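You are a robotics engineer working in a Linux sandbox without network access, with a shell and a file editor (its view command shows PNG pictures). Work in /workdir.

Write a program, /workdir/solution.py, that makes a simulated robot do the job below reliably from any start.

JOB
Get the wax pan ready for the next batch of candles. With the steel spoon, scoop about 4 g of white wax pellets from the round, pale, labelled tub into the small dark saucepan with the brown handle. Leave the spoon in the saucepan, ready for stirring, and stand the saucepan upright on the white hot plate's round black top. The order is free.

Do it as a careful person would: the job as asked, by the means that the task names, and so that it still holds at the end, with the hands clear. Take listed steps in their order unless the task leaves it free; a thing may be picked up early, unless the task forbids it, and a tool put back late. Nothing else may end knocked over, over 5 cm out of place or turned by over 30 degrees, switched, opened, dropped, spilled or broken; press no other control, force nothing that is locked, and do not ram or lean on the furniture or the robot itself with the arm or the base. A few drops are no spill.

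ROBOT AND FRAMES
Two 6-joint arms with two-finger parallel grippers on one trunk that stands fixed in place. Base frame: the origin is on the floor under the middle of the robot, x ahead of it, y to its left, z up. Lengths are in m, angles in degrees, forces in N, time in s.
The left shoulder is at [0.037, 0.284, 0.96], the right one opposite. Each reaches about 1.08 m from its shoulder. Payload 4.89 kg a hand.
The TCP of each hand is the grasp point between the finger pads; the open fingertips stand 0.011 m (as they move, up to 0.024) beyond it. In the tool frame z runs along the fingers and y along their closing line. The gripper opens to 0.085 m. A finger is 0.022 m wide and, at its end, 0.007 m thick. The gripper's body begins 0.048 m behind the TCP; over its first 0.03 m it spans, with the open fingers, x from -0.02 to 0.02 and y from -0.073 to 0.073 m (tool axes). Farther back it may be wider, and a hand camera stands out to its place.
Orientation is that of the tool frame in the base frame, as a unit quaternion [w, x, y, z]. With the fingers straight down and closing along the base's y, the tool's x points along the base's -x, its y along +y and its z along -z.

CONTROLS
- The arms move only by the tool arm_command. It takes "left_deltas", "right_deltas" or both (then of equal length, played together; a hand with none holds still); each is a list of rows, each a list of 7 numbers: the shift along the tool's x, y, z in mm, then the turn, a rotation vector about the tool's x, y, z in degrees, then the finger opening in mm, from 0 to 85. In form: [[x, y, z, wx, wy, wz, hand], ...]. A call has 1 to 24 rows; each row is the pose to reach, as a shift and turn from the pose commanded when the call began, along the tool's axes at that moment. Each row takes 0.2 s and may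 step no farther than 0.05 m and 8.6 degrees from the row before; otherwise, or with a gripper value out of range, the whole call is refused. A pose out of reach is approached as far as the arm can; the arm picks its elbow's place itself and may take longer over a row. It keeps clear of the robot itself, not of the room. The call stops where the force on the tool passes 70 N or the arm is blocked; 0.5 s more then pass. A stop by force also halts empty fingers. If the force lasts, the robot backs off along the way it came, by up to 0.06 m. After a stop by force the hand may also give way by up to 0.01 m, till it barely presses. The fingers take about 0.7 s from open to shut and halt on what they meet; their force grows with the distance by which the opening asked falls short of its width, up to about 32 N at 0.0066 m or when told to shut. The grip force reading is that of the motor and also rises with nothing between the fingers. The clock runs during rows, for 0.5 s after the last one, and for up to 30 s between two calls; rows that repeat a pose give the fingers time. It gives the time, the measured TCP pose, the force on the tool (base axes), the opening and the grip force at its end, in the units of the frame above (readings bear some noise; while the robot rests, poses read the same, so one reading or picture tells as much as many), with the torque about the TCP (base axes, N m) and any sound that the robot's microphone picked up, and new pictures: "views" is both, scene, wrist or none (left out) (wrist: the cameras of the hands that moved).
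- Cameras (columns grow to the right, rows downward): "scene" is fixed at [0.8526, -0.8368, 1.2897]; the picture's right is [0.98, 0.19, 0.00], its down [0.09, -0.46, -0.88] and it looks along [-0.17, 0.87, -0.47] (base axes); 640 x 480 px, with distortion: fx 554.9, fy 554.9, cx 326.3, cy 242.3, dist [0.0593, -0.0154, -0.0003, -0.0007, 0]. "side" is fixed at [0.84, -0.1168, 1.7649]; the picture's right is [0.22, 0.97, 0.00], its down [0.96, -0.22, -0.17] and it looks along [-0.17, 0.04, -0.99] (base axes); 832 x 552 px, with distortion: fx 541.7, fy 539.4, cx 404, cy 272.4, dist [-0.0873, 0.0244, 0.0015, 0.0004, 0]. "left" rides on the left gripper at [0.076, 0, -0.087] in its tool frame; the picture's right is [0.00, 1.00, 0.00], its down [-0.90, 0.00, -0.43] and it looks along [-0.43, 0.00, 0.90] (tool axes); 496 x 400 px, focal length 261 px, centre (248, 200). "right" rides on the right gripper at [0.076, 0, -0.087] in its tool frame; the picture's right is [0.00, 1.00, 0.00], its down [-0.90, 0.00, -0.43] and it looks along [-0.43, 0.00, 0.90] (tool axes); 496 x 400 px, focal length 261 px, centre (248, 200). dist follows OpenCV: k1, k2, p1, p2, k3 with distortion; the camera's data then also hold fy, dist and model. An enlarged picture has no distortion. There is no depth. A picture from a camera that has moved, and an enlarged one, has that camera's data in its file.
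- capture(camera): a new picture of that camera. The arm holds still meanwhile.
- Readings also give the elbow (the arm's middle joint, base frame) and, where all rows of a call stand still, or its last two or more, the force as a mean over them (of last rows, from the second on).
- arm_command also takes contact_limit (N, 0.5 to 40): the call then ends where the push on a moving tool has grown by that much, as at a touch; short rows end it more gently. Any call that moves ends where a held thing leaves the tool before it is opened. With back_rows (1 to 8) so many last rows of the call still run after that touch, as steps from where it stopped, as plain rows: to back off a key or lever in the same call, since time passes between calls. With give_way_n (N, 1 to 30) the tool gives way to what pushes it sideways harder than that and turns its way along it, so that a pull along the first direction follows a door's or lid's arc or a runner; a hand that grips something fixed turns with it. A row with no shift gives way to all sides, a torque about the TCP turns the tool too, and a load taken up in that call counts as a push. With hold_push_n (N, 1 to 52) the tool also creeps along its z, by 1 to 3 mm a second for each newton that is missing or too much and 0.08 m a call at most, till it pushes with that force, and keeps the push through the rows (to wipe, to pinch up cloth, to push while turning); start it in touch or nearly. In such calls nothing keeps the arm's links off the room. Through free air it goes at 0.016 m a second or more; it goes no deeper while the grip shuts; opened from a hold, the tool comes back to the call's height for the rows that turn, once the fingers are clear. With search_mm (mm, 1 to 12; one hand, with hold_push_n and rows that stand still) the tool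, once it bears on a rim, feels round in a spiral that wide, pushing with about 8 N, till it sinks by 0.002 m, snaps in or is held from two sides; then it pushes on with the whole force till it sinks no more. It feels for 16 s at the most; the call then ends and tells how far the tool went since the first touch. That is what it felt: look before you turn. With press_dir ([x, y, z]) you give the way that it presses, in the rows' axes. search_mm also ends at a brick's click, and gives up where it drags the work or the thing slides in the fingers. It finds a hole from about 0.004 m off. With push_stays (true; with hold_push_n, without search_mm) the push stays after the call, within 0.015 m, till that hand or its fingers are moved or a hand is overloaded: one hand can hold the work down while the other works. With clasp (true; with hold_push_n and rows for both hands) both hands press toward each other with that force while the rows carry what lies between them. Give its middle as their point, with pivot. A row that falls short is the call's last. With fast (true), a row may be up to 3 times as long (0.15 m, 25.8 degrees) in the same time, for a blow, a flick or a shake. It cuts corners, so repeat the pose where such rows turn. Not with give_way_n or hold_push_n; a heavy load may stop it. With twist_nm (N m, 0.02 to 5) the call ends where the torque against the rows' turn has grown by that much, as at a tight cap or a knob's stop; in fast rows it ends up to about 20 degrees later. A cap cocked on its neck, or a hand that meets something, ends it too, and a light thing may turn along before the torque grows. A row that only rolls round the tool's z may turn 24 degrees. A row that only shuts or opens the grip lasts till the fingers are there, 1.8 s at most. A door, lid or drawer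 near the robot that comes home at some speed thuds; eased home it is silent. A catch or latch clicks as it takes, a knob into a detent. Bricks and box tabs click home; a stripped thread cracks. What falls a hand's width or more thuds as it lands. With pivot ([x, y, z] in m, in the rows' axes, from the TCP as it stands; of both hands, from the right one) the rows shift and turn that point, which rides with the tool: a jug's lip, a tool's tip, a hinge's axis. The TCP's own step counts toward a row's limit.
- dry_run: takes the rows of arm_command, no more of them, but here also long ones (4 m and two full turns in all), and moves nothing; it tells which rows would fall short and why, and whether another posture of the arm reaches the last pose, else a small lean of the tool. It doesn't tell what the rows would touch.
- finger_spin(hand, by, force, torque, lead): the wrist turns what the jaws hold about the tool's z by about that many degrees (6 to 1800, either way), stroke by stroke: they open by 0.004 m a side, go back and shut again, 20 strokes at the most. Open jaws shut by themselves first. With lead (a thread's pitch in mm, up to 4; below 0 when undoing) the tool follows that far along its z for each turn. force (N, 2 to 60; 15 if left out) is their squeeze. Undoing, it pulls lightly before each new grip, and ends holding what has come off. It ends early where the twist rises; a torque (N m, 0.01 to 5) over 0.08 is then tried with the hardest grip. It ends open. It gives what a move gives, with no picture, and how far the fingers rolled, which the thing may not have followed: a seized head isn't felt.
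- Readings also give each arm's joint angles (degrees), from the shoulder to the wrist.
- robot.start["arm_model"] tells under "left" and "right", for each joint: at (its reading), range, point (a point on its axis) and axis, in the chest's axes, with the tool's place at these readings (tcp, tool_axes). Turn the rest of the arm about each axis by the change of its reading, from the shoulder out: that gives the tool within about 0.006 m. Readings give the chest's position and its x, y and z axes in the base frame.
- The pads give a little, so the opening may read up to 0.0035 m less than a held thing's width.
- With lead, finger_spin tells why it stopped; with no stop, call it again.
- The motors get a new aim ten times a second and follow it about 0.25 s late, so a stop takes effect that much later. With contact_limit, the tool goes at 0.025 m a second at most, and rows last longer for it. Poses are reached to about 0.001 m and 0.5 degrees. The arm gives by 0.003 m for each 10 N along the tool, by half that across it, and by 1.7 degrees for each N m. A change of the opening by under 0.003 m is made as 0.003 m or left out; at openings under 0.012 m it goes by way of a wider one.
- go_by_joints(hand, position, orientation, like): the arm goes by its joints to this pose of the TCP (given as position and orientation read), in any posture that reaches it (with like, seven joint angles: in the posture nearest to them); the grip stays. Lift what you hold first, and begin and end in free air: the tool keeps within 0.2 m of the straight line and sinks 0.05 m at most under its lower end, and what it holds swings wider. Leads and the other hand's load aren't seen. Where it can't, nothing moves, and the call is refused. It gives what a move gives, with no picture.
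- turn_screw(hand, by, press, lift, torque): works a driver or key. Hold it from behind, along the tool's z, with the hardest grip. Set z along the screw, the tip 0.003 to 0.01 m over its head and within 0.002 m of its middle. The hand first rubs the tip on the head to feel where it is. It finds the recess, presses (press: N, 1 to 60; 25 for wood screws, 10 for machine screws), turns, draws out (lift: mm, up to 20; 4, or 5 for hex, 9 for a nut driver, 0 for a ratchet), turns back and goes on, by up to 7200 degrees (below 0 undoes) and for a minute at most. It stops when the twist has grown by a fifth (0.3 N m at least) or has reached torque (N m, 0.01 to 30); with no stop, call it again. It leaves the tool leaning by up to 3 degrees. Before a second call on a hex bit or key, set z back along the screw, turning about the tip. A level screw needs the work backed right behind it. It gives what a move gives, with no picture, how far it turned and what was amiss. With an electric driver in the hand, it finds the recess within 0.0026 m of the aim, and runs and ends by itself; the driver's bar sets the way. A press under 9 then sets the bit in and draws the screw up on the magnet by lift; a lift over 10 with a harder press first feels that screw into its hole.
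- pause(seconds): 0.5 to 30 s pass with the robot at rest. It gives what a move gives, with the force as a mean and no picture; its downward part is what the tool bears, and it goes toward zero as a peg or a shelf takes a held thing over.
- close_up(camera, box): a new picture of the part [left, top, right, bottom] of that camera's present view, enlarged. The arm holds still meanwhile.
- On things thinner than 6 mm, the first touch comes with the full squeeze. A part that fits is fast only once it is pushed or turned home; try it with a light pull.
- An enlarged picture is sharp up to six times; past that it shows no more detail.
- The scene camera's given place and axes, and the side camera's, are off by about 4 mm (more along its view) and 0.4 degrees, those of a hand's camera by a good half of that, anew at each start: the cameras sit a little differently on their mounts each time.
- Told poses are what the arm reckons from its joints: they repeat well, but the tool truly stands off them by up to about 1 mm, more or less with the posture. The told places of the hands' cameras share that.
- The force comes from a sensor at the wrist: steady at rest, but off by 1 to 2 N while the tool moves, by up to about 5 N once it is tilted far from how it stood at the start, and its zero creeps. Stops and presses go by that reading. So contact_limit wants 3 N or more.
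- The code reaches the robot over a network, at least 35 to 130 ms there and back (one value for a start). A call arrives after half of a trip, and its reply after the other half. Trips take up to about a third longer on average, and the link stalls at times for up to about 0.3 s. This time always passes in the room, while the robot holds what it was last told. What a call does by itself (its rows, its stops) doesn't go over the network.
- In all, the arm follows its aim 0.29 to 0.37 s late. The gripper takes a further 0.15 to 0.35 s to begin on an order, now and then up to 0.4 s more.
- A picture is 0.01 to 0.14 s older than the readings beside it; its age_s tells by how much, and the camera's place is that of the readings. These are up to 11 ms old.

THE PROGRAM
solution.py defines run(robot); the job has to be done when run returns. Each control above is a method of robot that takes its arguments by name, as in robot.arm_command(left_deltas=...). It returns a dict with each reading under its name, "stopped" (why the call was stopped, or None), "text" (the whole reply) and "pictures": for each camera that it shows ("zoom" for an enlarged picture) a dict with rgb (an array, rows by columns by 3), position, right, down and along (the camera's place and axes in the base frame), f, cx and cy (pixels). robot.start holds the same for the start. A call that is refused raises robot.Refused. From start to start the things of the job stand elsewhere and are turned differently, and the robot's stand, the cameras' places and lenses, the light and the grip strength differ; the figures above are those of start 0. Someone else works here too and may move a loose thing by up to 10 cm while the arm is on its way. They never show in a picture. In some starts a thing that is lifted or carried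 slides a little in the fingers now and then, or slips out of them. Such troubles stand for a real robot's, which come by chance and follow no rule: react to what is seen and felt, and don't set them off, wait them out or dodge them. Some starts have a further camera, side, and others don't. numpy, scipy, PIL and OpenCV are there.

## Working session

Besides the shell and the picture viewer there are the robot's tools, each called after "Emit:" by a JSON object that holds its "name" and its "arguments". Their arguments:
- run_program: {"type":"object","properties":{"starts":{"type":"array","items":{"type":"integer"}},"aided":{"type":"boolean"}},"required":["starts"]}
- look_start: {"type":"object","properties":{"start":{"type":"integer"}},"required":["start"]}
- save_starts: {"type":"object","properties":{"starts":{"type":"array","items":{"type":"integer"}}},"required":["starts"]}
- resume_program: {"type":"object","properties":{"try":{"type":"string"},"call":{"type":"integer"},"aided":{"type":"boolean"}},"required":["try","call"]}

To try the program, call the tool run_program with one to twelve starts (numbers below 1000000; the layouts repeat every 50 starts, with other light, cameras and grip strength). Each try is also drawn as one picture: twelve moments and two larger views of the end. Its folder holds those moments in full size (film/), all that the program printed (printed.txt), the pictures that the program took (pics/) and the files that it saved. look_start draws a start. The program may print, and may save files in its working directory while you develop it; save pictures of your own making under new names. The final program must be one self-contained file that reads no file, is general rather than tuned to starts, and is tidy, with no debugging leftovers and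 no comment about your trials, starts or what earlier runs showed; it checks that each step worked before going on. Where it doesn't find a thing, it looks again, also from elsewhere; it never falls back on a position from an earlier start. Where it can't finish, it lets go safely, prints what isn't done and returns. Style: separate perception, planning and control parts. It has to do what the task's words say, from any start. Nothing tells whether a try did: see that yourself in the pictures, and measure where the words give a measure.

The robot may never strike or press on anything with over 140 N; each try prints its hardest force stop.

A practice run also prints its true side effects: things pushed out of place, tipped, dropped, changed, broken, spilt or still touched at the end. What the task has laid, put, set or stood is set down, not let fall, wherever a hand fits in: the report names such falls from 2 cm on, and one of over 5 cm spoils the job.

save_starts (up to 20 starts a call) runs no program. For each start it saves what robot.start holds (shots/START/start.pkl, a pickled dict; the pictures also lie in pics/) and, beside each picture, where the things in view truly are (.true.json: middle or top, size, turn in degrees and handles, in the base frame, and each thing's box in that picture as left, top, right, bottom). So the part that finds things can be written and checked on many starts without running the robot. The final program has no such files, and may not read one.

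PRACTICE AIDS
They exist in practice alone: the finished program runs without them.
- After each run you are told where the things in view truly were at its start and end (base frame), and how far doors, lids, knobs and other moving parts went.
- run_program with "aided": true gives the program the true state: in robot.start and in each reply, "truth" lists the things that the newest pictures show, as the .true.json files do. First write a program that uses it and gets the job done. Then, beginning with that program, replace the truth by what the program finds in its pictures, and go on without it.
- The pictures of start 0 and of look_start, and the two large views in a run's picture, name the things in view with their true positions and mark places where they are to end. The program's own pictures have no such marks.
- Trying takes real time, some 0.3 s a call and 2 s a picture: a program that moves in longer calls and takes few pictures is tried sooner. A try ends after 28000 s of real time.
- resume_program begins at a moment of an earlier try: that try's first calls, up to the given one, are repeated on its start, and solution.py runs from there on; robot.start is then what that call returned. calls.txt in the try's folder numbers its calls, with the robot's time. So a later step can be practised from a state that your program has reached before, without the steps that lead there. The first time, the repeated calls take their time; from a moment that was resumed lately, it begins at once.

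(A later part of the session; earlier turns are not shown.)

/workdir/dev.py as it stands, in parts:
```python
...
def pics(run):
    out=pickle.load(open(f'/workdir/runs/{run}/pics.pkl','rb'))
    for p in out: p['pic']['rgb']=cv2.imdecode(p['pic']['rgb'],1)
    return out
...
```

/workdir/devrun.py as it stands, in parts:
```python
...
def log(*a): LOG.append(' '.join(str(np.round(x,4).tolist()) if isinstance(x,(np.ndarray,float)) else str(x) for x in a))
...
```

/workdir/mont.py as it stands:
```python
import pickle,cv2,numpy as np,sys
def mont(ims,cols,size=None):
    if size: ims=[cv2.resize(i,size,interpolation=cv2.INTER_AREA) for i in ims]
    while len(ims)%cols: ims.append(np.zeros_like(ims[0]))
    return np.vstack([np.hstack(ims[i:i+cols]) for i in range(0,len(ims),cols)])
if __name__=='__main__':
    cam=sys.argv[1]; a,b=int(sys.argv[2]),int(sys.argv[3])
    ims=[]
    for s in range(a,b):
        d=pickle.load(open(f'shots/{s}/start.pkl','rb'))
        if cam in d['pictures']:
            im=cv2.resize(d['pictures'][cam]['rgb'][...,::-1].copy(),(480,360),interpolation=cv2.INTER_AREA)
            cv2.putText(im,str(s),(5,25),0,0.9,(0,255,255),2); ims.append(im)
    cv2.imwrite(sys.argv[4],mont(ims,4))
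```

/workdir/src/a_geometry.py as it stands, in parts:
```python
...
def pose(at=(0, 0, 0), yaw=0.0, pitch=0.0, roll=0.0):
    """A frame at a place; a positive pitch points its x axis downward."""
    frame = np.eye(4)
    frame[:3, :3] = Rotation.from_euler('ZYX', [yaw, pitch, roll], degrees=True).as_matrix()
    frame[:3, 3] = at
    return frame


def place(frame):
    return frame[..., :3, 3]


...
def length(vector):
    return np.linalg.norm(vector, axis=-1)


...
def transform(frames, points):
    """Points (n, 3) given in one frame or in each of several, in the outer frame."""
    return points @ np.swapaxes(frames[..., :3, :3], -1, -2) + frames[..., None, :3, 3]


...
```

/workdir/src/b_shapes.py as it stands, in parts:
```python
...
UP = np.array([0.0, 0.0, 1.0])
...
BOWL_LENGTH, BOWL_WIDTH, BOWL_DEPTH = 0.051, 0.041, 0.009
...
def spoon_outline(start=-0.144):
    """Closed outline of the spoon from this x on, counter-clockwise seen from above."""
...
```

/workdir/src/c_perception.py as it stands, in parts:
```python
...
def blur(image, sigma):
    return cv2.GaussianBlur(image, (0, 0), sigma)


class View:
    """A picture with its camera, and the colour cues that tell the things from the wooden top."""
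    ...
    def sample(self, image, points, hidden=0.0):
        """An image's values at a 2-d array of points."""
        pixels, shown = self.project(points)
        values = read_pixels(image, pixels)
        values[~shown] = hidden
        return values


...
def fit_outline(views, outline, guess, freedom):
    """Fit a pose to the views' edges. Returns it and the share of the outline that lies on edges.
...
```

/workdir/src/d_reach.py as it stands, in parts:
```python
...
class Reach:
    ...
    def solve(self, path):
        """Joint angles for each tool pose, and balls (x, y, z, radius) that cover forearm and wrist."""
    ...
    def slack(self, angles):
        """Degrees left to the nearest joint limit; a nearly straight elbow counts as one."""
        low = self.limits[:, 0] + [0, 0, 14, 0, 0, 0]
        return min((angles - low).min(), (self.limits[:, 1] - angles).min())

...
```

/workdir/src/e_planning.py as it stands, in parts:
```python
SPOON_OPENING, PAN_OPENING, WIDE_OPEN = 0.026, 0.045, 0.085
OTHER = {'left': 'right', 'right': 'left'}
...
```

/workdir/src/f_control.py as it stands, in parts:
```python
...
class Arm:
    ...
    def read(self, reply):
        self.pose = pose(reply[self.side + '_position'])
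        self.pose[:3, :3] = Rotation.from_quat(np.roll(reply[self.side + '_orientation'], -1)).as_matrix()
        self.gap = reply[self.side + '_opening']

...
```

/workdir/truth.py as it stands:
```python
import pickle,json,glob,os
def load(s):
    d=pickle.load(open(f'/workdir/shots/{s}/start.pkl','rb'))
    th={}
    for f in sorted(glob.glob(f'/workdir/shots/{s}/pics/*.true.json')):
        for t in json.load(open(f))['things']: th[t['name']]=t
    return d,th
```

```bash
cd /workdir && cat src/e_planning.py
```

```text
SPOON_OPENING, PAN_OPENING, WIDE_OPEN = 0.026, 0.045, 0.085
OTHER = {'left': 'right', 'right': 'left'}

# Upright cylinders (x, y, radius, height) that cover each thing, in its own frame.
SOLIDS = {
    'tub': [(0, 0, 0.056, TUB_HEIGHT)],
    'pan': [(0, 0, 0.05, PAN_HEIGHT)] + [(x, 0, 0.014, 0.066) for x in np.arange(0.06, 0.17, 0.02)],
    'plate': [(0, 0, 0.105, PLATE_HEIGHT)],
    'spoon': [(0, 0, 0.024, 0.002)] + [(-x, 0, 0.011, 0.004) for x in np.arange(0.035, 0.15, 0.015)],
}

# Ways of the spoon's tip: distance past the vessel's middle, height over the table, pitch.
STROKE = [(-0.005, 0.04, 60), (0.005, 0.012, 58), (0.038, 0.013, 43), (0.041, 0.03, 33), (0.042, 0.05, 23),
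          (0.042, 0.085, 5), (0.03, 0.11, 0)]
POUR = [(0.022, 0.11, 0), (0.02, 0.078, 10), (0.012, 0.064, 35), (0, 0.056, 60), (-0.008, 0.054, 90),
        (-0.02, 0.056, 115)]
LAY = [(0.025, 0.11, 20), (0.03, 0.07, 38), (0.033, 0.012, 38), (0.033, 0.007, 33)]


def solids_of(name, frames):
    """A thing's cylinders (x, y, radius, top) in the base frame, for one pose or several."""
    shape = np.array(SOLIDS[name])
    tops = transform(frames, shape[:, [0, 1, 3]])
    radii = np.broadcast_to(shape[:, 2], tops.shape[:-1])
    return np.stack([tops[..., 0], tops[..., 1], radii, tops[..., 2]], -1).reshape(-1, 4)


def plan_gap(a, b):
    """The least distance between two sets of cylinders, seen from above."""
    return (length(a[:, None, :2] - b[:, :2]) - a[:, None, 2] - b[:, 2]).min()


def spoon_grip(at=-0.086, lean=32.0, roll=0.0):
    """The tool in the spoon's frame: leaning back over the handle, the pads' lowest corner under it."""
    corner = (at - 0.005, 0, np.interp(at, SPOON_EDGE[:, 0], SPOON_EDGE[:, 2]) - 0.005)
    return pose(corner, roll=roll) @ pose(pitch=-lean, roll=180) @ pose((0.011 * np.sign(lean), 0, -0.0235))


def sliding_grip(lean, flipped):
    """The tool in the pan's frame, pinching the handle from above."""
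    return pose(handle_point(0.1) + 0.004 * UP, pitch=lean) @ DOWN @ pose(yaw=180 * flipped)


CARRYING_GRIP = pose(handle_point(0.084), pitch=58) @ DOWN @ pose((0, 0, -0.002))


def tip_frames(vessel, yaws, way):
    """Poses of the spoon's tip along a way through a tub or pan."""
    return [pose(place(vessel) + out * heading(yaw) + height * UP, yaw, pitch)
            for (out, height, pitch), yaw in zip(way, np.broadcast_to(yaws, len(way)))]


def camera_poses(eye, target, slopes):
    """Tool poses, all round the line of sight, that show the target at these slopes in the picture."""
    sight = unit(target - eye)
    for slope, roll in product(slopes, range(0, 360, 15)):
        aim = Rotation.align_vectors([sight], [unit(np.r_[slope, 1] @ CAMERA_AXES)])[0]
        frame = pose(eye)
        frame[:3, :3] = (Rotation.from_rotvec(sight * roll, degrees=True) * aim).as_matrix()
        yield frame @ inverse(CAMERA)


class Planner:
    """Chooses grips and paths that the arms reach and that keep clear of the things and of each other."""

    def __init__(self, start, things):
        self.reach = {side: Reach(start, side) for side in OTHER}
        self.things = things
        self.table = None
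        self.spoon_hold = spoon_grip()

    # ---- Clearance ---------------------------------------------------------

    def solids(self, *skipped):
        return np.concatenate([np.array([[9.0, 9.0, 0, 0]])] + [
            solids_of(name, frame) for name, frame in self.things.items() if name not in skipped])

    def on_table(self, point):
        return cv2.pointPolygonTest(self.table, (float(point[0]), float(point[1])), True)

    def balls(self, side, path, opening):
        hand = hand_balls(opening)
        radii = np.broadcast_to(hand[:, 3:], (len(path), len(hand), 1))
        placed = np.concatenate([transform(path, hand[:, :3]), radii], -1)
        return np.concatenate([placed, self.reach[side].solve(path)[1]], 1).reshape(-1, 4)

    def clearance(self, side, path, opening, *skipped, other=None):
        """The least distance of the arm from what it must not touch; -1 if it doesn't reach."""
        path, reach = np.asarray(path), self.reach[side]
        if reach.slack(reach.solve(path)[0]) < 4:
            return -1.0
        balls, solids = self.balls(side, path, opening), self.solids(*skipped)
        aside = np.maximum(length(balls[:, None, :2] - solids[:, :2]) - solids[:, 2], 0)
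        above = np.maximum(balls[:, None, 2] - solids[:, 3], 0)
        bulky = balls[balls[:, 3] > 0.014]
        gaps = [np.hypot(aside, above) - balls[:, 3:], bulky[:, 2] - bulky[:, 3] - TABLE]
        if other is not None:
            others = self.balls(OTHER[side], other[None], PAN_OPENING)
            gaps.append(length(balls[:, None, :3] - others[:, :3]) - balls[:, 3:] - others[:, 3] - 0.02)
        return min(gap.min() for gap in gaps)

    def clear(self, *args, margin=0.008, **options):
        return self.clearance(*args, **options) >= margin

    # ---- Moves through free air --------------------------------------------

    def transit(self, side, a, b, opening, other, level=False):
        """A clear path from a to b, over the things if need be; level keeps a held spoon from swaying."""
        reach = self.reach[side]
        join = (lambda p, q: through([p, q], 0.025, 6)) if level else reach.swing
        margin = min(0.025, *(self.clearance(side, [end], opening, other=other) - 0.004 for end in (a, b)))
        for height, pull in product((0, 0.2, 0.27, 0.34), (0, 0.15, 0.3)):
            tops = [raised(end, max(0, TABLE + height - end[2, 3])) for end in (a, b)]
            inner = [shifted(top, pull * (reach.base - place(top)) * (1, 1, 0)) for top in tops]
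            stops = [a, tops[0], *inner, tops[1], b]
            legs = [join(p, q)[1:] for p, q in zip(stops, stops[1:]) if not np.allclose(p, q)]
            path = np.concatenate([a[None], *legs])
            if self.clear(side, path, opening, other=other, margin=max(margin, -0.02)):
                return path
        return None

    def rest(self, side, now):
        """A pose out of the way on the arm's own side, with the wrist rolled as it is now."""
        reach = self.reach[side]
        spot = reach.base + (0.48, 0, 0.12)
        roll = np.clip(reach.solve(now[None])[0][0, 5], -140, 140)
        options = [pose(spot, yaw) @ DOWN for yaw in range(0, 360, 10)]
        return min(options, key=lambda frame: abs(reach.solve(frame[None])[0][0, 5] - roll))

    def survey_poses(self, side):
        """High poses from which a hand's camera sees the table, in pairs for its near and far part."""
        out = np.sign(self.reach[side].base[1])
        return [[pose((x + ahead, y * out, 1.26), pitch=pitch) @ DOWN @ inverse(CAMERA)
                 for ahead, pitch in ((0, 8), (0.065, -10))] for x, y in ((0.66, 0.19), (0.66, 0.38), (0.58, 0.04))]

    def viewpoint(self, side, target, near, other):
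        """A pose that looks down on the target, with little wrist roll from the pose near."""
        reach, options = self.reach[side], []
        roll = reach.solve(near[None])[0][0, 5]
        for back in (0, 0.06, 0.12, 0.18, 0.24):
            eye = target + 0.28 * UP + back * unit((reach.base - target) * (1, 1, 0))
            options += [(back + abs(reach.solve(frame[None])[0][0, 5] - roll) / 600, frame)
                        for frame in camera_poses(eye, target, [(0, -0.33)])]
        return first(frame for frame in cheapest(options)
                     if self.clear(side, [frame], WIDE_OPEN, other=other, margin=0.02))

    # ---- The spoon ---------------------------------------------------------

    def spoon_pick(self, spoon, grips):
        """The first of the grips that can come down on the spoon."""
        return first(grip for grip in grips if self.clear(
            'right', through([raised(spoon @ grip, 0.08), spoon @ grip], 0.01), SPOON_OPENING, 'spoon', margin=0.004))

    def working_grip(self, spoon):
        return self.spoon_pick(spoon, [spoon_grip(lean=lean) for lean in (32, 38, 26)])

    def shifting_grip(self, spoon):
        places = product((0, 7, 13), (-0.06, -0.045, -0.075, -0.09), (32, 15, -15, -32, 45))
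        return self.spoon_pick(spoon, [spoon_grip(at, lean, roll) for roll, at, lean in places])

    def spoon_spot(self, near):
        """A free place on the table where the spoon can be laid down and taken with the working grip."""
        spots = [pose((x, y, TABLE), yaw) @ SPOON_LIE for x, y, yaw in product(
            np.arange(0.55, self.things['plate'][0, 3] - 0.07, 0.02), np.arange(-0.35, 0.2, 0.03), (90, 60, 120))]
        return first(
            spot for spot in sorted(spots, key=lambda spot: apart(spot, near) + abs(yaw_of(spot) - 90) / 300)
            if min(map(self.on_table, solids_of('spoon', spot))) > 0.035
            and plan_gap(solids_of('spoon', spot), self.solids('spoon')) > 0.025
            and all(self.working_grip(shifted(spot, (off, 0, 0))) is not None for off in (-0.012, 0.012))
            and self.spoon_pick(spot, [self.spoon_hold]) is not None)

    def by_tip(self, frames, step=0.01, turn=5.0):
        """The tool's path that takes the held spoon's tip through the frames."""
        return through(frames, step, turn) @ inverse(SPOON_TIP) @ self.spoon_hold

    def over(self, vessel, yaw):
        """The tool's pose with the spoon level above a vessel, whose rim its camera then sees."""
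        return pose(place(vessel) + 0.025 * heading(yaw) + 0.145 * UP, yaw) @ self.spoon_hold

    def scoop(self, yaw, lift=0.0):
        """The way down into the tub and the stroke through the pellets, lifted for a smaller load."""
        tub = self.things['tub']
        stroke = [(out, max(height, STROKE[1][1] + lift), pitch) for out, height, pitch in STROKE]
        down = [STROKE[-1], (stroke[0][0], 0.09, stroke[0][2]), stroke[0]]
        return (self.by_tip(tip_frames(tub, yaw, down), 0.015, 8),
                self.by_tip(tip_frames(tub, yaw, stroke), 0.005, 3))

    def shed(self, yaw, pitch):
        """A tilt over the tub that lets part of the load slide back."""
        way = [(0.025, 0.11, 0), (0.015, 0.08, 30), (0.01, 0.07, pitch)]
        return self.by_tip(tip_frames(self.things['tub'], yaw, way + way[-2::-1]))

    def scoop_yaw(self, used, drift):
        """A direction through fresh pellets that doesn't push the tub farther the way it has drifted."""
        def cost(yaw):
            stale = sum(max(0, 1 - abs(yaw - old) / 70) for old in used)
            return stale + drift @ heading(yaw) / 0.03 + abs(yaw - 120) / 300

        return first(yaw for yaw in sorted(range(15, 181, 15), key=cost) if self.clear(
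            'right', [self.over(self.things['tub'], yaw), *np.concatenate(self.scoop(yaw))], 0.01, 'tub'))

    def pour(self, pan, yaw, swivel):
        """The path that tips the spoon past upright over the pan, swivelling so that the arm reaches."""
        yaws = yaw + swivel * ramp(np.array(POUR)[:, 2], 30, 90)
        return self.by_tip(tip_frames(pan, yaws, POUR))

    def pour_yaws(self, pan, margin=0.008):
        return first(yaws for yaws in product((90, 70, 110), (60, 75, 45, 90, 105, 120))
                     if self.clear('right', [self.over(pan, yaws[0]), *self.pour(pan, *yaws)], 0.01,
                                   'pan', 'spoon', margin=margin))

    def lay(self, pan, yaw):
        """The path that stands the spoon in the pan against its rim, and the hand's way back."""
        path = self.by_tip(tip_frames(pan, yaw, LAY), 0.008, 4)
        return path, through([path[-1], path[-1] @ pose((0, 0, -0.08))], 0.02)

    def lay_yaw(self, pan, margin=0.008):
        """A direction that leaves the spoon's handle well away from the pan's."""
        yaws = [yaw for yaw in (75, 90, 60, 105, 45, 30, 120) if abs(wrap(yaw - yaw_of(pan))) < 100]
        return first(yaw for yaw in yaws if self.clear(
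            'right', [self.over(pan, yaw), *np.concatenate(self.lay(pan, yaw))], SPOON_OPENING,
            'pan', 'spoon', margin=margin))

    def inspection(self):
        """Where to hold the spoon over bare table, and three poses of the left hand that look at it."""
        solids, tub = self.solids(), place(self.things['tub'])

        def cost(spot):
            behind = np.array([[spot[0], spot[1] - 0.01, 0.06, 0], [spot[0], spot[1] - 0.1, 0.035, 0]])
            bare = min(plan_gap(behind, solids), *(self.on_table(disc) - disc[2] for disc in behind), 0.015)
            return length(spot - tub) - 6 * bare

        spots = [np.array([x, y, TABLE + 0.125]) for x, y in product(
            np.arange(0.54, 0.86, 0.02), np.arange(-0.3, 0.2, 0.02))]
        for spot in sorted(spots, key=cost):
            hand = pose(spot, 90) @ self.spoon_hold
            eyes = self.clear('right', [hand], 0.01, margin=0.02) and self.inspecting_poses(spot, hand)
            if eyes:
                return hand, eyes
        return None

    def inspecting_poses(self, spot, other):
        reach = self.reach['left']
        middles = camera_poses(spot + (0, 0.025, 0.2), spot, [(0, -0.33), (0.3, -0.33), (-0.3, -0.33)])
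        options = [(abs(reach.solve(middle[None])[0][0, 5]), [shifted(middle, (x, 0, 0)) for x in (-0.035, 0, 0.035)])
                   for middle in middles]
        return first(row for row in cheapest(options) if self.clear('left', row, WIDE_OPEN, other=other))

    # ---- The pan -----------------------------------------------------------

    def carry_yaw(self, pan, margin=0.008):
        """The handle's direction on the hot plate, if the left hand can carry the pan there."""
        return first(yaw for yaw in sorted(range(70, 250, 5), key=lambda yaw: abs(wrap(yaw - yaw_of(pan))))
                     if self.clear('left', through(self.carry(pan, yaw), 0.04) @ CARRYING_GRIP, PAN_OPENING,
                                   'pan', 'spoon', margin=margin))

    def carry(self, pan, yaw):
        """The pan's poses: where it stands, lifted, above the hot plate and on it."""
        goal = pose(place(self.things['plate']) + PLATE_HEIGHT * UP, yaw)
        return [pan, raised(pan, goal[2, 3] + 0.025 - pan[2, 3]), raised(goal, 0.025), goal]

    def pan_fits(self, pan, filled, play=0.0):
        """Whether the remaining steps can be done with the pan here, or up to play off it."""
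        for off in ((play, play, 0), (play, -play, 0), (0, 0, 0)):
            moved = shifted(pan, off)
            if not filled and (self.lay_yaw(moved) is None or self.pour_yaws(moved) is None):
                return False
            if self.carry_yaw(moved) is None:
                return False
        return True

    def pan_slide(self, sides, filled):
        """Hand, grip and the pan's path along the table to a place where the rest can be done."""
        pan, plate = self.things['pan'], place(self.things['plate'])
        goals = [pose((x, y, TABLE), yaw) for x, y, yaw in product(
            np.arange(0.56, plate[0] - 0.14, 0.02), np.arange(-0.12, 0.3, 0.02), (95, 110, 125))]
        goals.sort(key=lambda goal: apart(goal, pan) + abs(yaw_of(goal) - 110) / 400)
        others = self.solids('pan', *['spoon'] * filled)
        for play, goal in product((0.02, 0.01, 0.004), goals):
            if (self.on_table(place(goal)) > 0.06 + play and plan_gap(solids_of('pan', goal), others) > 0.03 + play
                    and self.pan_fits(goal, filled, play)):
                slide = self.slide_to(goal, sides, filled)
                if slide:
                    return slide
        return None

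    def slide_to(self, goal, sides, filled):
        pan = self.things['pan']
        others = self.solids('pan', *['spoon'] * filled)
        room = min(0.025, plan_gap(solids_of('pan', pan), others) - 0.002)
        edge = min(0.065, self.on_table(place(pan)) - 0.002)
        short = wrap(yaw_of(goal) - yaw_of(pan))
        turntables = [place(pan), place(goal)] + [
            place(pan) + far * heading(way) for far in (0.05, 0.1, 0.16) for way in range(0, 360, 45)]
        for spot, turn in product(turntables, (short, short - np.copysign(360, short))):
            turning = [pose(spot, yaw_of(pan) + share * turn) for share in np.linspace(0, 1, 4)]
            path = through([pan, *turning, goal], 0.01, 5)
            if self.on_table(spot) < edge or plan_gap(solids_of('pan', path), others) < room:
                continue
            for lean, side, flipped in product((0, 20, -20), sides, (False, True)):
                grip = sliding_grip(lean, flipped)
                hand = [raised(pan @ grip, 0.08), *(path @ grip), raised(goal @ grip, 0.08)]
                if self.clear(side, hand, PAN_OPENING, 'pan', 'spoon'):
                    return side, grip, path
        return None


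def first(options):
    return next(iter(options), None)


def cheapest(options):
    """The second parts of (cost, option) pairs, by rising cost."""
    return [option for _, option in sorted(options, key=lambda pair: pair[0])]
```

```bash
cd /workdir && cat src/f_control.py; echo ------; cat devrun.py; echo -----; cat dev.py; echo -----; cat mock.py; echo -----; cat p2.py; echo ----; cat p3.py
```

```text
# =============================================================================
# Control
# =============================================================================

class Stuck(Exception):
    """The job can't go on."""


class Slipped(Exception):
    """The thing in a hand has left it."""


class Arm:
    """One arm: follows paths of tool poses and takes pictures with its camera."""

    def __init__(self, robot, side):
        self.robot, self.side = robot, side
        self.picture = robot.start['pictures'][side]
        self.holding = None
        self.read(robot.start)
        self.opening = min(self.gap, WIDE_OPEN)

    def read(self, reply):
        self.pose = pose(reply[self.side + '_position'])
        self.pose[:3, :3] = Rotation.from_quat(np.roll(reply[self.side + '_orientation'], -1)).as_matrix()
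        self.gap = reply[self.side + '_opening']

    def send(self, frames, **options):
        """One call that takes the tool through the frames. Returns why it was stopped, if it was."""
        rows = [np.r_[1000 * place(inverse(self.pose) @ frame), turn_between(self.pose, frame),
                      1000 * self.opening].tolist() for frame in frames]
        reply = self.robot.arm_command(**{self.side + '_deltas': rows}, **options)
        self.read(reply)
        if self.holding and (self.gap < 0.004 or 'left the tool' in str(reply['stopped'])):
            lost, self.holding = self.holding, None
            raise Slipped(lost)
        return reply['stopped']

    def follow(self, path, **options):
        """Run a path. Returns False if a touch ended it, which contact_limit has to allow."""
        path = list(path)
        if len(path) > 1 and self.is_at(path[0]):
            path.pop(0)
        while path:
            path = list(through([self.pose] + path, 0.049, 8.5)[1:])
            frames, path = path[:24], path[24:]
            stopped = self.send(frames, **options)
            if stopped and 'contact_limit' in options:
                return False
            if stopped or not self.is_at(frames[-1], 0.012, 4):
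                raise Stuck(f'the {self.side} arm was held up ({stopped or "it fell short"})')
        return True

    def is_at(self, frame, distance=0.002, angle=1.0):
        return apart(self.pose, frame) < distance and length(turn_between(self.pose, frame)) < angle

    def straight(self, goal, step=0.03, turn=8.0, **options):
        return self.follow(through([self.pose, goal], step, turn), **options)

    def feel(self, goal, force=4.0):
        """Go slowly toward the goal. Returns whether a touch ended the move."""
        return not self.straight(goal, 0.003, contact_limit=force)

    def grip(self, opening):
        self.opening, self.holding = opening, None
        self.send([self.pose] * 2)

    def look(self):
        return View(self.robot.capture(camera=self.side)['pictures'][self.side])

    def close_up(self, point, width):
        """An enlarged picture that is this wide at the point."""
        x, y, depth = CAMERA_AXES @ transform(inverse(self.pose @ CAMERA), point[None])[0]
        size = np.array(self.picture['rgb'].shape[1::-1])
        half = size / size[0] * min(self.picture['f'] * width / depth, size[0]) / 2
        middle = np.array([x, y]) * self.picture['f'] / depth + (self.picture['cx'], self.picture['cy'])
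        middle = np.clip(middle, half, size - half)
        box = np.r_[middle - half, middle + half].astype(int).tolist()
        return View(self.robot.close_up(camera=self.side, box=box)['pictures']['zoom'])


------

# ---- development wrapper
import pickle, traceback
DEBUG=[]; LOG=[]; PICS=[]; TRUE={}
def log(*a): LOG.append(' '.join(str(np.round(x,4).tolist()) if isinstance(x,(np.ndarray,float)) else str(x) for x in a))
def true_frames(t):
    out={}
    if 'wax pan' in t:
        a=t['wax pan']; c=np.array(a['centre'])-0.0575*heading(a['yaw']); out['pan']=pose([c[0],c[1],c[2]-0.033],a['yaw'])
    if 'wax pellet tub' in t: out['tub']=pose([*t['wax pellet tub']['centre'][:2],TABLE])
    if 'hot plate ring' in t: out['plate']=pose([*t['hot plate ring']['top'][:2],TABLE])
    if 'steel spoon' in t:
        a=t['steel spoon']; c=np.array(a['centre'])-0.060*heading(a['yaw']); out['spoon']=pose([c[0],c[1],TABLE],a['yaw']+180)@SPOON_LIE
    return out
class Spy:
    def __init__(s,robot):
        s.r=robot; s.start=dict(robot.start); s.start['pictures']={**{c:dict(rgb=np.zeros((400,496,3),np.uint8),f=260.7,cx=248,cy=200) for c in ('left','right')},**robot.start['pictures']}; s.Refused=robot.Refused; s.n=0; s.note(robot.start)
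    def note(s,rep):
        now={t['name']:t for t in rep.get('truth',[]) if t['name'] in ('wax pan','wax pellet tub','hot plate ring','steel spoon')}
        TRUE.update(now)
        for c,p in rep.get('pictures',{}).items():
            q=dict(p); q['rgb']=cv2.imencode('.png',p['rgb'])[1]; PICS.append(dict(call=s.n,cam=c,pic=q,truth=dict(TRUE)))
    def __getattr__(s,name):
        def call(**kw):
            rep=getattr(s.r,name)(**kw); s.n+=1; s.note(rep); s.last=rep
            extra=[l for l in rep['text'].split('\n') if l and not l.startswith(('left_','right_','chest','clock','pictures','picture','truth','saved')) and 'joints allow' not in l]
            if name=='arm_command' and extra: log('   [%d t=%s]'%(s.n,rep.get('clock')),' | '.join(extra)[:260])
            return rep
        return call
def run(robot):
    spy=Spy(robot); globals()['SPY']=spy
    try: main(spy)
    except Exception: log(traceback.format_exc()); print('CRASH',traceback.format_exc()[-200:])
    finally:
        open('log.txt','w').write('\n'.join(LOG)+'\n'); pickle.dump(PICS,open('pics.pkl','wb'))
-----
import glob,pickle,time,sys
DEBUG=[]
for f in sorted(glob.glob('/workdir/src/[a-z]_*.py')): exec(compile(open(f).read(),f,'exec'))
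from truth import load
def true_frames(t):
    out={}
    if 'wax pan' in t:
        a=t['wax pan']; c=np.array(a['centre'])-0.0575*heading(a['yaw']); out['pan']=pose([c[0],c[1],c[2]-0.033],a['yaw'])
    if 'wax pellet tub' in t: out['tub']=pose([*t['wax pellet tub']['centre'][:2],TABLE])
    if 'hot plate ring' in t: out['plate']=pose([*t['hot plate ring']['top'][:2],TABLE])
    if 'steel spoon' in t:
        a=t['steel spoon']; c=np.array(a['centre'])-0.060*heading(a['yaw']); out['spoon']=pose([c[0],c[1],TABLE],a['yaw']+180)@SPOON_LIE
    return out
def pics(run):
    out=pickle.load(open(f'/workdir/runs/{run}/pics.pkl','rb'))
    for p in out: p['pic']['rgb']=cv2.imdecode(p['pic']['rgb'],1)
    return out
def draw(pic,v,pts,col=(0,0,255),im=None,k=2):
    if im is None: im=cv2.resize(pic['rgb'][...,::-1],None,fx=k,fy=k,interpolation=cv2.INTER_CUBIC)
    for u in v.project(pts)[0]: cv2.circle(im,tuple(np.int32(((u+0.5)*k-0.5)*8)),10,col,-1,cv2.LINE_AA,3)
    return im
-----
from dev import *
class Mock:
    """Kinematic stand-in: checks row limits and reach, returns the start pictures."""
    class Refused(Exception): pass
    def __init__(s,n):
        s.start,s.t=load(n); s.start['truth']=list(s.t.values()); s.clock=0; s.calls=0
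        s.P={k:Arm(s,k).pose for k in OTHER}; s.gap={k:0.085 for k in OTHER}; s.reach={k:Reach(s.start,k) for k in OTHER}
    def rep(s,stopped=None):
        r=dict(stopped=stopped,text='',pictures={},clock=s.clock)
        for k in OTHER:
            r[k+'_position']=place(s.P[k]).tolist(); r[k+'_orientation']=np.roll(Rotation.from_matrix(s.P[k][:3,:3]).as_quat(),1).tolist(); r[k+'_opening']=s.gap[k]
        return r
    def arm_command(s,**kw):
        s.calls+=1
        for k in OTHER:
            rows=kw.get(k+'_deltas')
            if not rows: continue
            assert 1<=len(rows)<=24; F=[s.P[k]]
            for r in rows:
                D=pose(np.array(r[:3])/1000); D[:3,:3]=Rotation.from_rotvec(r[3:6],degrees=True).as_matrix(); F.append(s.P[k]@D)
                assert apart(F[-1],F[-2])<=0.05 and length(turn_between(F[-1],F[-2]))<=8.6 and 0<=r[6]<=85
            assert s.reach[k].slack(s.reach[k].solve(np.array(F))[0])>-6,('reach',k,s.reach[k].solve(np.array(F))[0].round())
            s.P[k]=F[-1]; s.gap[k]=max(rows[-1][6]/1000,0.0105 if k=='right' else 0.017); s.clock+=0.2*len(rows)+0.6
        return s.rep('touch' if 'contact_limit' in kw and getattr(s,'touch',lambda:False)() else None)
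    def capture(s,camera): return dict(text='',pictures={camera:s.start['pictures'][camera]})
    def close_up(s,camera,box): return dict(text='',pictures={'zoom':s.start['pictures'][camera]})
-----
def main(robot):
    T=true_frames(TRUE); P=Planner(robot.start,T)
    A={s:Arm(robot,s) for s in OTHER}; L,R=A['left'],A['right']
    def go(a,goal,level=False): a.follow(P.transit(a.side,a.pose,goal,a.opening,A[OTHER[a.side]].pose,level))
    views=[]
    for a in (L,R):
        for f in P.survey_poses(a.side)[0]: go(a,f); views.append(a.look())
    P.table=table_outline(views)
    g=P.working_grip(T['spoon']); goal=T['spoon']@g
    R.opening=SPOON_OPENING
    go(R,raised(goal,0.09)); R.look(); goal=true_frames(TRUE)['spoon']@g
    R.straight(raised(goal,0.014)); R.feel(raised(goal,-0.006),3.5); log('touch',place(R.pose)-place(goal))
    R.straight(raised(goal,R.pose[2,3]-goal[2,3]+0.001)); R.grip(0); log('gap',R.gap); R.holding='spoon'
    R.straight(raised(R.pose,0.1),0.015); del T['spoon']
    hand,eyes=P.inspection(); go(R,hand,True); log('hand',hand, 'eyes',np.array(eyes))
    B=place(hand@inverse(g))
    for e in eyes: go(L,e); L.close_up(B-[0,0.017,0],0.115)
    log(TRUE['steel spoon'], SPY.last.get('truth'))
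    go(L,P.rest('left',L.pose))
----
def main(robot):
    robot.capture(camera='side')
    T=dict(tub=pose((0.608,-0.304,TABLE)),pan=pose((0.647,0.28,TABLE),47),plate=pose((0.897,0.067,TABLE))); P=Planner(robot.start,T)
    A={s:Arm(robot,s) for s in OTHER}; L,R=A['left'],A['right']; R.opening=0; R.holding='spoon'
    def go(a,goal,level=False): a.follow(P.transit(a.side,a.pose,goal,a.opening,A[OTHER[a.side]].pose,level))
    B=np.array([0.74,-0.22,TABLE+0.125]); hand=pose(B,90)@P.spoon_hold; eyes=P.inspecting_poses(B,hand)
    spots=[pose((x,y,TABLE-0.02)) for y in (0.1,-0.01,-0.12) for x in (0.72,0.6)]
    for k,(yaw,lift,shed) in enumerate(EXP):
        if yaw is None:
            path=P.pour(spots[k],90,60); R.follow(list(path[::-3])+[raised(path[0],0.04)]); continue
        go(R,P.over(T['tub'],yaw),True); R.look()
        if 'tub' in true_frames(TRUE): T['tub']=true_frames(TRUE)['tub']
        log(k,'tub',place(T['tub']))
        dn,st=P.scoop(yaw,lift); R.follow(dn); R.follow(st)
        for sh in [None]+shed:
            if sh: go(R,P.over(T['tub'],90),True); R.follow(P.shed(90,sh))
            go(R,hand,True)
            for e in eyes: go(L,e); L.close_up(B-[0,0.012,0],0.12)
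            go(L,shifted(eyes[1],(-0.1,0.62 if sh==([None]+shed)[-1] else 0.35,0.08)))
        path=P.pour(spots[k],90,60)
        path=np.array([shifted(p,(0.06*(0.5-np.clip((i/len(path)-0.4)/0.5,0,1)),0,0)) for i,p in enumerate(path)])
        go(R,raised(path[0],0.03),True); R.follow(path); R.follow(list(path[::-3])+[raised(path[0],0.04)])
        R.close_up(place(R.pose@inverse(P.spoon_hold)),0.08)
    go(R,hand,True); go(R,P.over(T['tub'],90),True); R.look(); log('tub',place(true_frames(TRUE)['tub']))
    for k in range(len(EXP)):
        c=place(spots[k])+0.02*UP; go(L,P.viewpoint('left',c,L.pose,R.pose)); L.close_up(c,0.17)
```

```bash
cd /workdir && python - <<'E'
import re
s=open('src/e_planning.py').read()
s=s.replace("""        return np.concatenate([placed, self.reach[side].solve(path)[1]], 1).reshape(-1, 4)
""","""        return np.concatenate([placed, self.reach[side].solve(path)[1]], 1)
""")
s=s.replace("""        if reach.slack(reach.solve(path)[0]) < 4:
            return -1.0
        balls, solids = self.balls(side, path, opening), self.solids(*skipped)
""","""        balls = self.balls(side, path, opening)
        if reach.slack(reach.solve(path)[0]) < 4 or ball_gap(balls[:, :-5], balls[:, -3:]) < 0.005:
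            return -1.0
        balls, solids = balls.reshape(-1, 4), self.solids(*skipped)
""")
s=s.replace("""            others = self.balls(OTHER[side], other[None], PAN_OPENING)
            gaps.append(length(balls[:, None, :3] - others[:, :3]) - balls[:, 3:] - others[:, 3] - 0.02)
""","""            gaps.append(ball_gap(balls, self.balls(OTHER[side], other[None], PAN_OPENING)) - 0.02)
""")
s=s.replace('''def spoon_grip(at''','''def ball_gap(a, b):
    """The least distance between two sets of balls."""
    a, b = a[..., :, None, :], b[..., None, :, :]
    return (length(a[..., :3] - b[..., :3]) - a[..., 3] - b[..., 3]).min()


def spoon_grip(at''')
s=s.replace("product((90, 70, 110), (60, 75, 45, 90, 105, 120))","product((90, 70, 110), (90, 105, 75, 120))")
open('src/e_planning.py','w').write(s)
E
cat t_plan.py; ls runs | tail -5; time python t_plan.py 0 40
```

```text
from dev import *
def fake_table(t):
    h=t['hot plate ring']; F=pose(h['top'],h['yaw']+90)
    return cv2.convexHull(np.float32(transform(F,np.array([(-.365,-.385,0),(-.365,.8,0),(.2,.8,0),(.2,-.385,0)]))[:,:2]))
if __name__=='__main__':
  for s in range(int(sys.argv[1]),int(sys.argv[2])):
    d,t=load(s); T=true_frames(t); P=Planner(d,T); P.table=fake_table(t); t0=time.time(); o=[s]
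    if P.pan_fits(T['pan'],False,0.012): o.append('stay')
    else:
        sl=P.pan_slide(('left','right'),False)
        if sl is None: print(s,'NO SLIDE'); continue
        o.append((sl[0][0],len(sl[2]),place(sl[2][-1])[:2].round(2).tolist(),round(yaw_of(sl[2][-1])))); T['pan']=sl[2][-1]
    g=P.working_grip(T['spoon'])
    if g is None:
        g=P.shifting_grip(T['spoon'])
        if g is None: o.append('NOGRIP')
        else:
            P.spoon_hold=g; sp=P.spoon_spot(T['spoon']); o.append(('shift',None if sp is None else (place(sp)-place(T['spoon']))[:2].round(2).tolist())); P.spoon_hold=spoon_grip()
    else: o.append(round(180-tilt_of(g)))
    del T['spoon']
    y=[]
    for k in range(3): y.append(P.scoop_yaw(y,np.zeros(3)))
    i=P.inspection()
    o+=[y,P.pour_yaws(T['pan']),P.lay_yaw(T['pan']),P.carry_yaw(T['pan']),i and (place(i[0]@inverse(P.spoon_hold))[:2].round(2).tolist(),round(P.reach['left'].solve(np.array(i[1]))[0][0,5])),round(time.time()-t0,1)]
    print(*o)
020_start4
021_start1
021_start4
022_start4
023_start4
0 stay 32 [120, 45, 135] (90, 90) 75 95 ([0.84, -0.16], -133) 0.1
1 stay ('shift', [-0.08, 0.06]) [120, 45, 135] (90, 105) 75 110 ([0.66, -0.18], -62) 0.1
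2 ('l', 27, [0.68, 0.0], 110) ('shift', [-0.03, -0.03]) [120, 45, 180] (90, 90) 75 110 ([0.6, -0.22], -62) 0.4
3 stay 32 [120, 45, 180] (90, 90) 75 90 ([0.74, -0.22], -93) 0.1
4 ('l', 22, [0.62, 0.24], 110) 32 [120, 45, 180] (90, 90) 75 110 ([0.72, -0.18], -75) 0.2
5 ('l', 25, [0.74, 0.12], 110) 32 [120, 45, 150] (90, 90) 75 110 ([0.7, -0.16], -59) 0.1
6 ('l', 37, [0.66, 0.2], 110) 32 [120, 45, 180] (90, 90) 75 110 ([0.74, -0.08], -53) 0.4
7 ('l', 20, [0.7, 0.16], 110) 32 [120, 45, 150] (90, 90) 75 110 ([0.72, -0.14], -57) 0.4
8 stay 32 [120, 45, 150] (90, 90) 75 95 ([0.84, -0.06], -95) 0.1
9 stay 32 [120, 45, 180] (90, 90) 75 95 ([0.68, -0.2], -63) 0.1
10 stay ('shift', [-0.02, -0.04]) [120, 45, 135] (90, 90) 75 115 ([0.66, -0.14], -55) 0.1
11 stay 32 [120, 45, 180] (90, 90) 75 90 ([0.78, -0.22], -123) 0.1
12 ('l', 33, [0.74, 0.12], 110) 32 [120, 45, 180] (90, 90) 75 110 ([0.8, -0.2], -121) 0.5
13 stay 32 [120, 45, 180] (90, 90) 75 85 ([0.72, -0.28], -112) 0.1
14 ('l', 16, [0.72, 0.16], 110) 32 [120, 45, 150] (90, 90) 75 110 ([0.72, -0.14], -57) 1.3
15 stay ('shift', [-0.01, -0.06]) [120, 45, 150] (90, 90) 75 90 ([0.64, -0.14], -56) 0.1
16 ('l', 39, [0.7, 0.02], 110) 32 [120, 45, 180] (90, 90) 75 110 ([0.78, -0.2], -106) 0.2
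17 stay ('shift', [-0.1, 0.1]) [120, 45, 135] (90, 90) 75 90 ([0.66, -0.02], -33) 0.1
18 ('l', 33, [0.7, 0.16], 110) 32 [120, 45, 180] (90, 90) 75 110 ([0.72, -0.3], -129) 0.1
19 ('l', 47, [0.72, 0.14], 110) 32 [120, 45, 150] (90, 90) 75 110 ([0.78, -0.2], -106) 0.4
20 ('l', 22, [0.72, 0.14], 110) 32 [120, 45, 105] (90, 90) 75 110 ([0.72, -0.02], -45) 0.7
21 stay 32 [120, 45, 180] (90, 90) 75 90 ([0.8, -0.2], -121) 0.3
22 ('l', 12, [0.66, 0.2], 110) 32 [120, 45, 165] (90, 90) 75 110 ([0.82, -0.1], -98) 0.2
23 ('l', 26, [0.64, 0.22], 110) 32 [120, 45, 165] (90, 90) 75 110 ([0.7, -0.06], -48) 0.1
24 ('l', 45, [0.74, 0.12], 110) 32 [120, 45, 150] (90, 90) 75 110 ([0.84, -0.04], -94) 0.1
25 ('l', 27, [0.64, 0.22], 110) 32 [120, 45, 165] (90, 90) 75 110 ([0.8, -0.06], -65) 0.4
26 ('l', 43, [0.7, 0.12], 110) 32 [120, 45, 165] (90, 90) 75 110 ([0.82, -0.14], -117) 0.2
27 ('l', 25, [0.68, 0.18], 110) 32 [120, 45, 165] (90, 90) 75 110 ([0.82, -0.14], -116) 0.4
28 stay ('shift', [-0.0, -0.08]) [120, 45, 135] (90, 90) 75 95 ([0.68, -0.08], -50) 0.1
29 ('l', 49, [0.7, 0.16], 110) 32 [120, 60, 120] (90, 90) 75 110 ([0.7, -0.14], -58) 0.5
30 ('l', 38, [0.68, 0.14], 110) ('shift', [-0.1, 0.14]) [120, 45, 105] (90, 90) 75 110 ([0.68, -0.04], -47) 0.1
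31 ('l', 32, [0.72, 0.14], 110) 32 [120, 75, 120] (90, 90) 75 110 ([0.82, -0.18], -135) 0.5
32 ('l', 28, [0.66, 0.2], 110) 32 [120, 45, 180] (90, 90) 75 110 ([0.78, -0.14], -87) 0.5
33 ('l', 30, [0.7, 0.06], 110) ('shift', [-0.08, 0.05]) [120, 45, 15] (90, 90) 75 110 ([0.68, -0.24], -81) 0.1
34 ('l', 29, [0.66, 0.2], 110) ('shift', [-0.21, -0.05]) [120, 45, 135] (90, 90) 75 110 ([0.66, 0.02], -30) 0.6
35 ('l', 49, [0.72, 0.02], 110) 32 [120, 45, 150] (90, 90) 75 110 ([0.84, -0.16], -133) 0.1
36 ('l', 42, [0.7, 0.1], 110) 32 [120, 45, 180] (90, 90) 75 110 ([0.74, -0.26], -111) 0.1
37 ('l', 40, [0.64, 0.02], 110) 32 [120, 45, 180] (90, 90) 75 110 ([0.76, -0.22], -108) 0.1
38 ('l', 22, [0.66, 0.2], 110) 32 [120, 45, 165] (90, 90) 75 110 ([0.82, -0.12], -100) 0.1
39 ('l', 45, [0.72, 0.14], 110) 32 [120, 45, 180] (90, 90) 75 110 ([0.76, -0.22], -108) 0.7
real	0m11.827s
user	0m11.636s
sys	0m0.211s
```

```bash
cd /workdir && cat m.py; python - <<'E'
from dev import *
fs=[]
for r in ('021_start4','022_start4','023_start4'):
    for i,p in enumerate(pics(r)):
        if p['cam']=='zoom':
            print(r,i,p['call'],p['pic']['rgb'].shape,round(p['pic']['f']),np.round(p['pic']['position'],3))
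            f=f'tmp/z_{r}_{i}.png'; cv2.imwrite(f,p['pic']['rgb'][...,::-1]); fs.append(f)
print(' '.join(fs))
E
cat runs/023_start4/log.txt; cat runs/023_start4/calls.txt | tail -30
```

```text
import sys,cv2,numpy as np
from mont import mont
# usage: m.py out cols w h files...
out,cols,w,h=sys.argv[1],int(sys.argv[2]),int(sys.argv[3]),int(sys.argv[4])
ims=[]
for f in sys.argv[5:]:
    im=cv2.imread(f); s=min(w/im.shape[1],h/im.shape[0]); im=cv2.resize(im,None,fx=s,fy=s,interpolation=cv2.INTER_AREA if s<1 else cv2.INTER_CUBIC)
    c=np.zeros((h,w,3),np.uint8); c[:im.shape[0],:im.shape[1]]=im[:h,:w]
    p=f.split('/'); cv2.putText(c,(p[1][:14]+' ' if len(p)>2 else '')+p[-1][:-4],(3,14),0,0.45,(0,255,255),1); ims.append(c)
cv2.imwrite(out,mont(ims,cols))
021_start4 9 18 (400, 496, 3) 808 [ 0.704 -0.254  1.083]
021_start4 10 20 (400, 496, 3) 774 [ 0.74  -0.253  1.083]
021_start4 11 22 (400, 496, 3) 743 [ 0.776 -0.254  1.083]
022_start4 2 9 (400, 496, 3) 808 [ 0.707 -0.192  1.083]
022_start4 3 11 (400, 496, 3) 756 [ 0.74  -0.195  1.084]
022_start4 4 13 (400, 496, 3) 703 [ 0.776 -0.194  1.085]
023_start4 2 10 (400, 496, 3) 808 [ 0.708 -0.192  1.084]
023_start4 3 12 (400, 496, 3) 760 [ 0.741 -0.196  1.084]
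023_start4 4 14 (400, 496, 3) 703 [ 0.776 -0.194  1.084]
tmp/z_021_start4_9.png tmp/z_021_start4_10.png tmp/z_021_start4_11.png tmp/z_022_start4_2.png tmp/z_022_start4_3.png tmp/z_022_start4_4.png tmp/z_023_start4_2.png tmp/z_023_start4_3.png tmp/z_023_start4_4.png
1 tub [0.605, -0.299, 0.76]
   [18 t=122.6] right hand out of reach, approached as far as the arm can: row 8 (row 8: the arm would meet the robot's body; short by 0.006 m and 3.0 degrees)
Traceback (most recent call last):
  File "solution.py", line 931, in run
    try: main(spy)
         ~~~~^^^^^
  File "solution.py", line 957, in main
    go(R,raised(path[0],0.03),True); R.follow(path); R.follow(list(path[::-3])+[raised(path[0],0.04)])
                                     ~~~~~~~~^^^^^^
  File "solution.py", line 869, in follow
    raise Stuck(f'the {self.side} arm was held up ({stopped or "it fell short"})')
<run_path>.Stuck: the right arm was held up (it fell short)

29 47.6 s arm_command
30 49.6 s arm_command
31 54.1 s arm_command
32 54.2 s close_up
33 56.1 s arm_command
34 56.2 s close_up
35 57.4 s arm_command
36 57.5 s close_up
37 62.4 s arm_command
38 65.8 s arm_command
39 71.4 s arm_command
40 74.1 s arm_command
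41 74.3 s capture
42 79.7 s arm_command
43 83.7 s arm_command
44 83.8 s capture
45 87.2 s arm_command
46 92.8 s arm_command
47 95.8 s arm_command
48 98.4 s arm_command
49 102.9 s arm_command
50 103.0 s close_up
51 104.9 s arm_command
52 105.1 s close_up
53 107.0 s arm_command
54 107.1 s close_up
55 111.0 s arm_command
56 114.6 s arm_command
57 120.2 s arm_command
58 122.6 s arm_command
```

```bash
cd /workdir && python m.py tmp/m.png 3 496 400 tmp/z_021_start4_9.png tmp/z_021_start4_10.png tmp/z_021_start4_11.png tmp/z_022_start4_2.png tmp/z_022_start4_3.png tmp/z_022_start4_4.png tmp/z_023_start4_2.png tmp/z_023_start4_3.png tmp/z_023_start4_4.png
```

```text
(no output)
```

View /workdir/tmp/m.png

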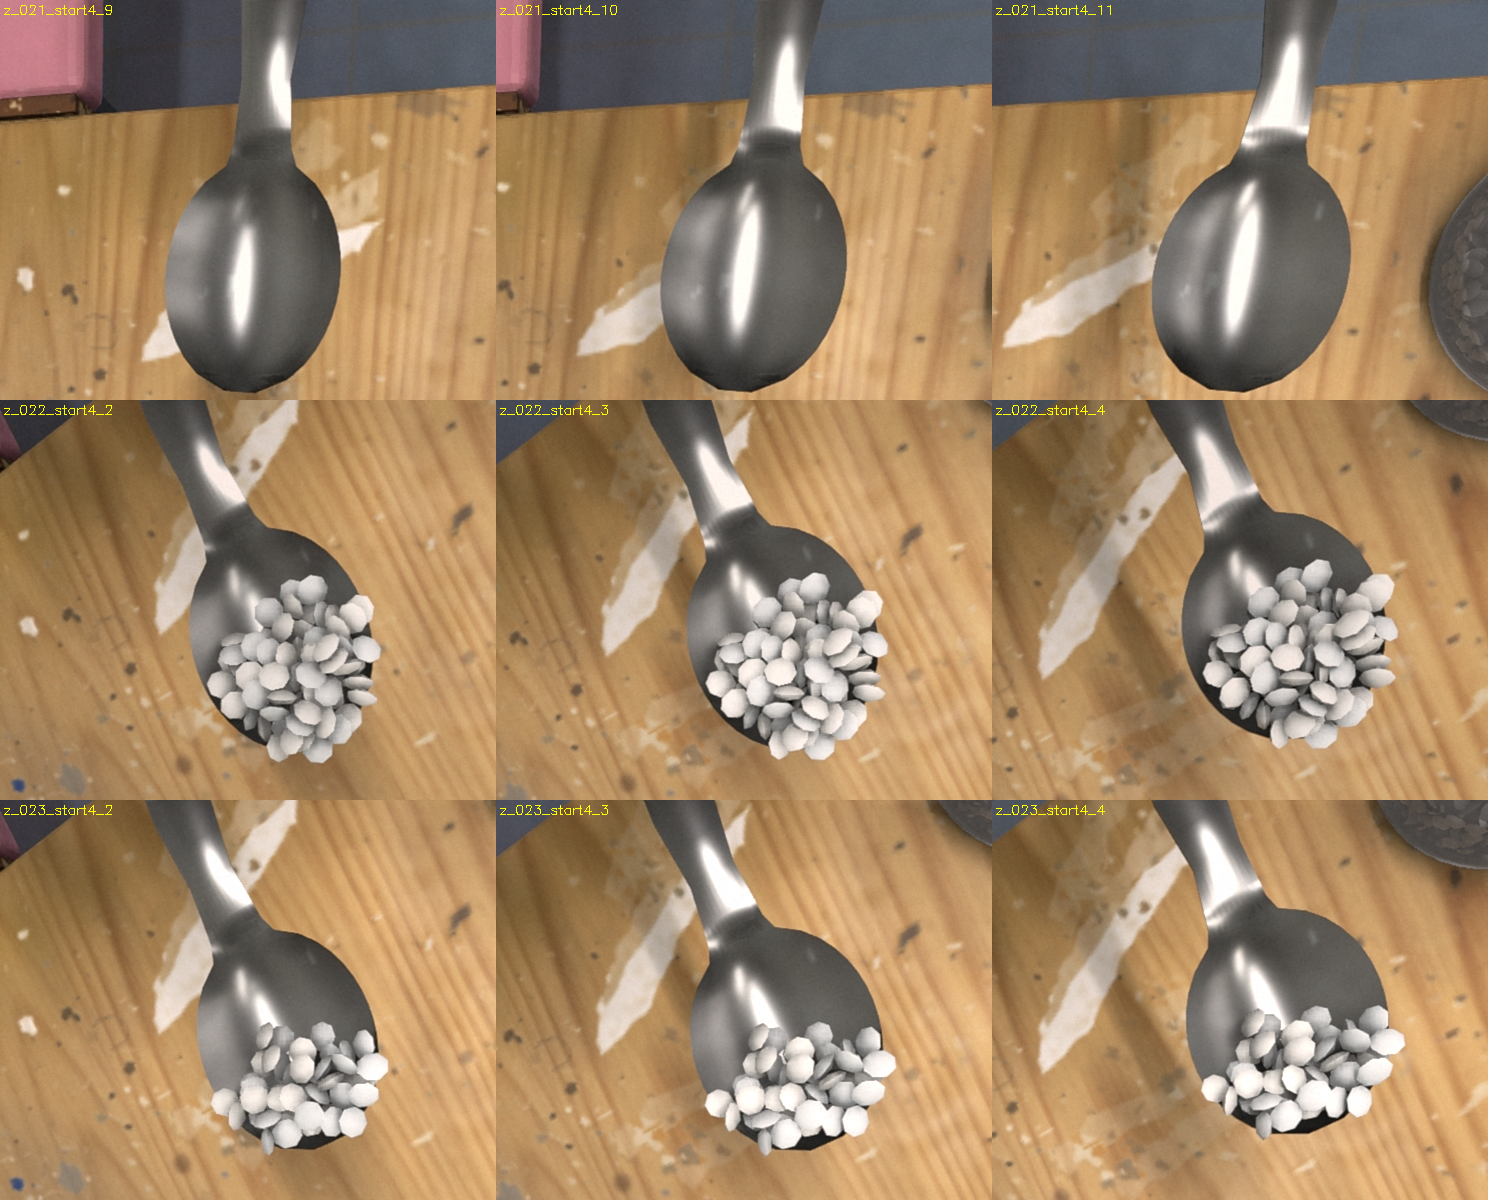

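```bash
cd /workdir && cat > t_heap.py <<'E'
from dev import *
HEAP_STEP=0.0004
HEAP=np.stack(np.meshgrid(np.arange(-0.027,0.0301,HEAP_STEP),np.arange(-0.025,0.0251,HEAP_STEP),0,indexing='ij'),-1)[:,:,0]
RHO=length(HEAP[...,:2]/(BOWL_LENGTH/2,BOWL_WIDTH/2))
FLOOR=-BOWL_DEPTH*np.maximum(1-RHO**2,0)
def sweep(views,spoon):
    depths=np.arange(0,0.024,0.0005)
    shades=[blur(np.log(v.light),0.8) for v in views]
    detail=[s-blur(s,5) for s in shades]
    costs=[];en=[]
    for d in depths:
        pts=transform(spoon,HEAP+(FLOOR+d)[...,None]*UP)
        a=np.array([v.sample(im,pts) for v,im in zip(views,detail)])
        e=blur((a**2).mean(0),3)
        costs.append(blur(a.var(0),3)/(e+1e-5)); en.append(e)
    costs=np.array(costs); k=costs.argmin(0)
    return depths[k],costs.min(0),np.take_along_axis(np.array(en),k[None],0)[0]**.5
if __name__=='__main__':
    rows=[]
    for r,B in (('021_start4',(0.74,-0.28,0.885)),('022_start4',(0.74,-0.22,0.885)),('023_start4',(0.74,-0.22,0.885))):
        ps=[p['pic'] for p in pics(r) if p['cam']=='zoom']; vs=[View(p,False) for p in ps]
        t=time.time(); sp,su=fit_outline(vs,spoon_outline(-0.07),pose(B,90),(8,8,8,5,5,5)); 
        print(np.round((place(sp)-B)*1000,1),Rotation.from_matrix(sp[:3,:3]).as_euler('ZYX',degrees=True).round(1),su,time.time()-t)
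        d,c,e=sweep(vs,sp); print(time.time()-t)
        pts=transform(sp,HEAP+(FLOOR+d)[...,None]*UP)
        top=vs[1].sample(vs[1].light,pts)
        g=lambda a,m:cv2.applyColorMap(np.uint8(np.clip(a/m,0,1)*255),cv2.COLORMAP_TURBO)
        rows.append(np.hstack([cv2.cvtColor(np.uint8(np.clip(top*140,0,255)),cv2.COLOR_GRAY2BGR),g(d,0.024),g(c,0.5),g(e,0.2)]))
    cv2.imwrite('tmp/m.png',cv2.resize(np.vstack(rows),None,fx=2,fy=2,interpolation=cv2.INTER_NEAREST))
E
python t_heap.py
```

```text
[-2.7  2.3  2.7] [90.5 -0.  -0.4] 0.8727272727272728 0.1469712257385254
0.3452489376068115
[-2.7  2.1  5.5] [90.7 -2.  -0.5] 0.7848484848484849 0.13300824165344238
0.31324243545532227
[-3.7  3.1  4.2] [91.  -1.  -0.3] 0.7787878787878788 0.13529586791992188
0.3108186721801758
```

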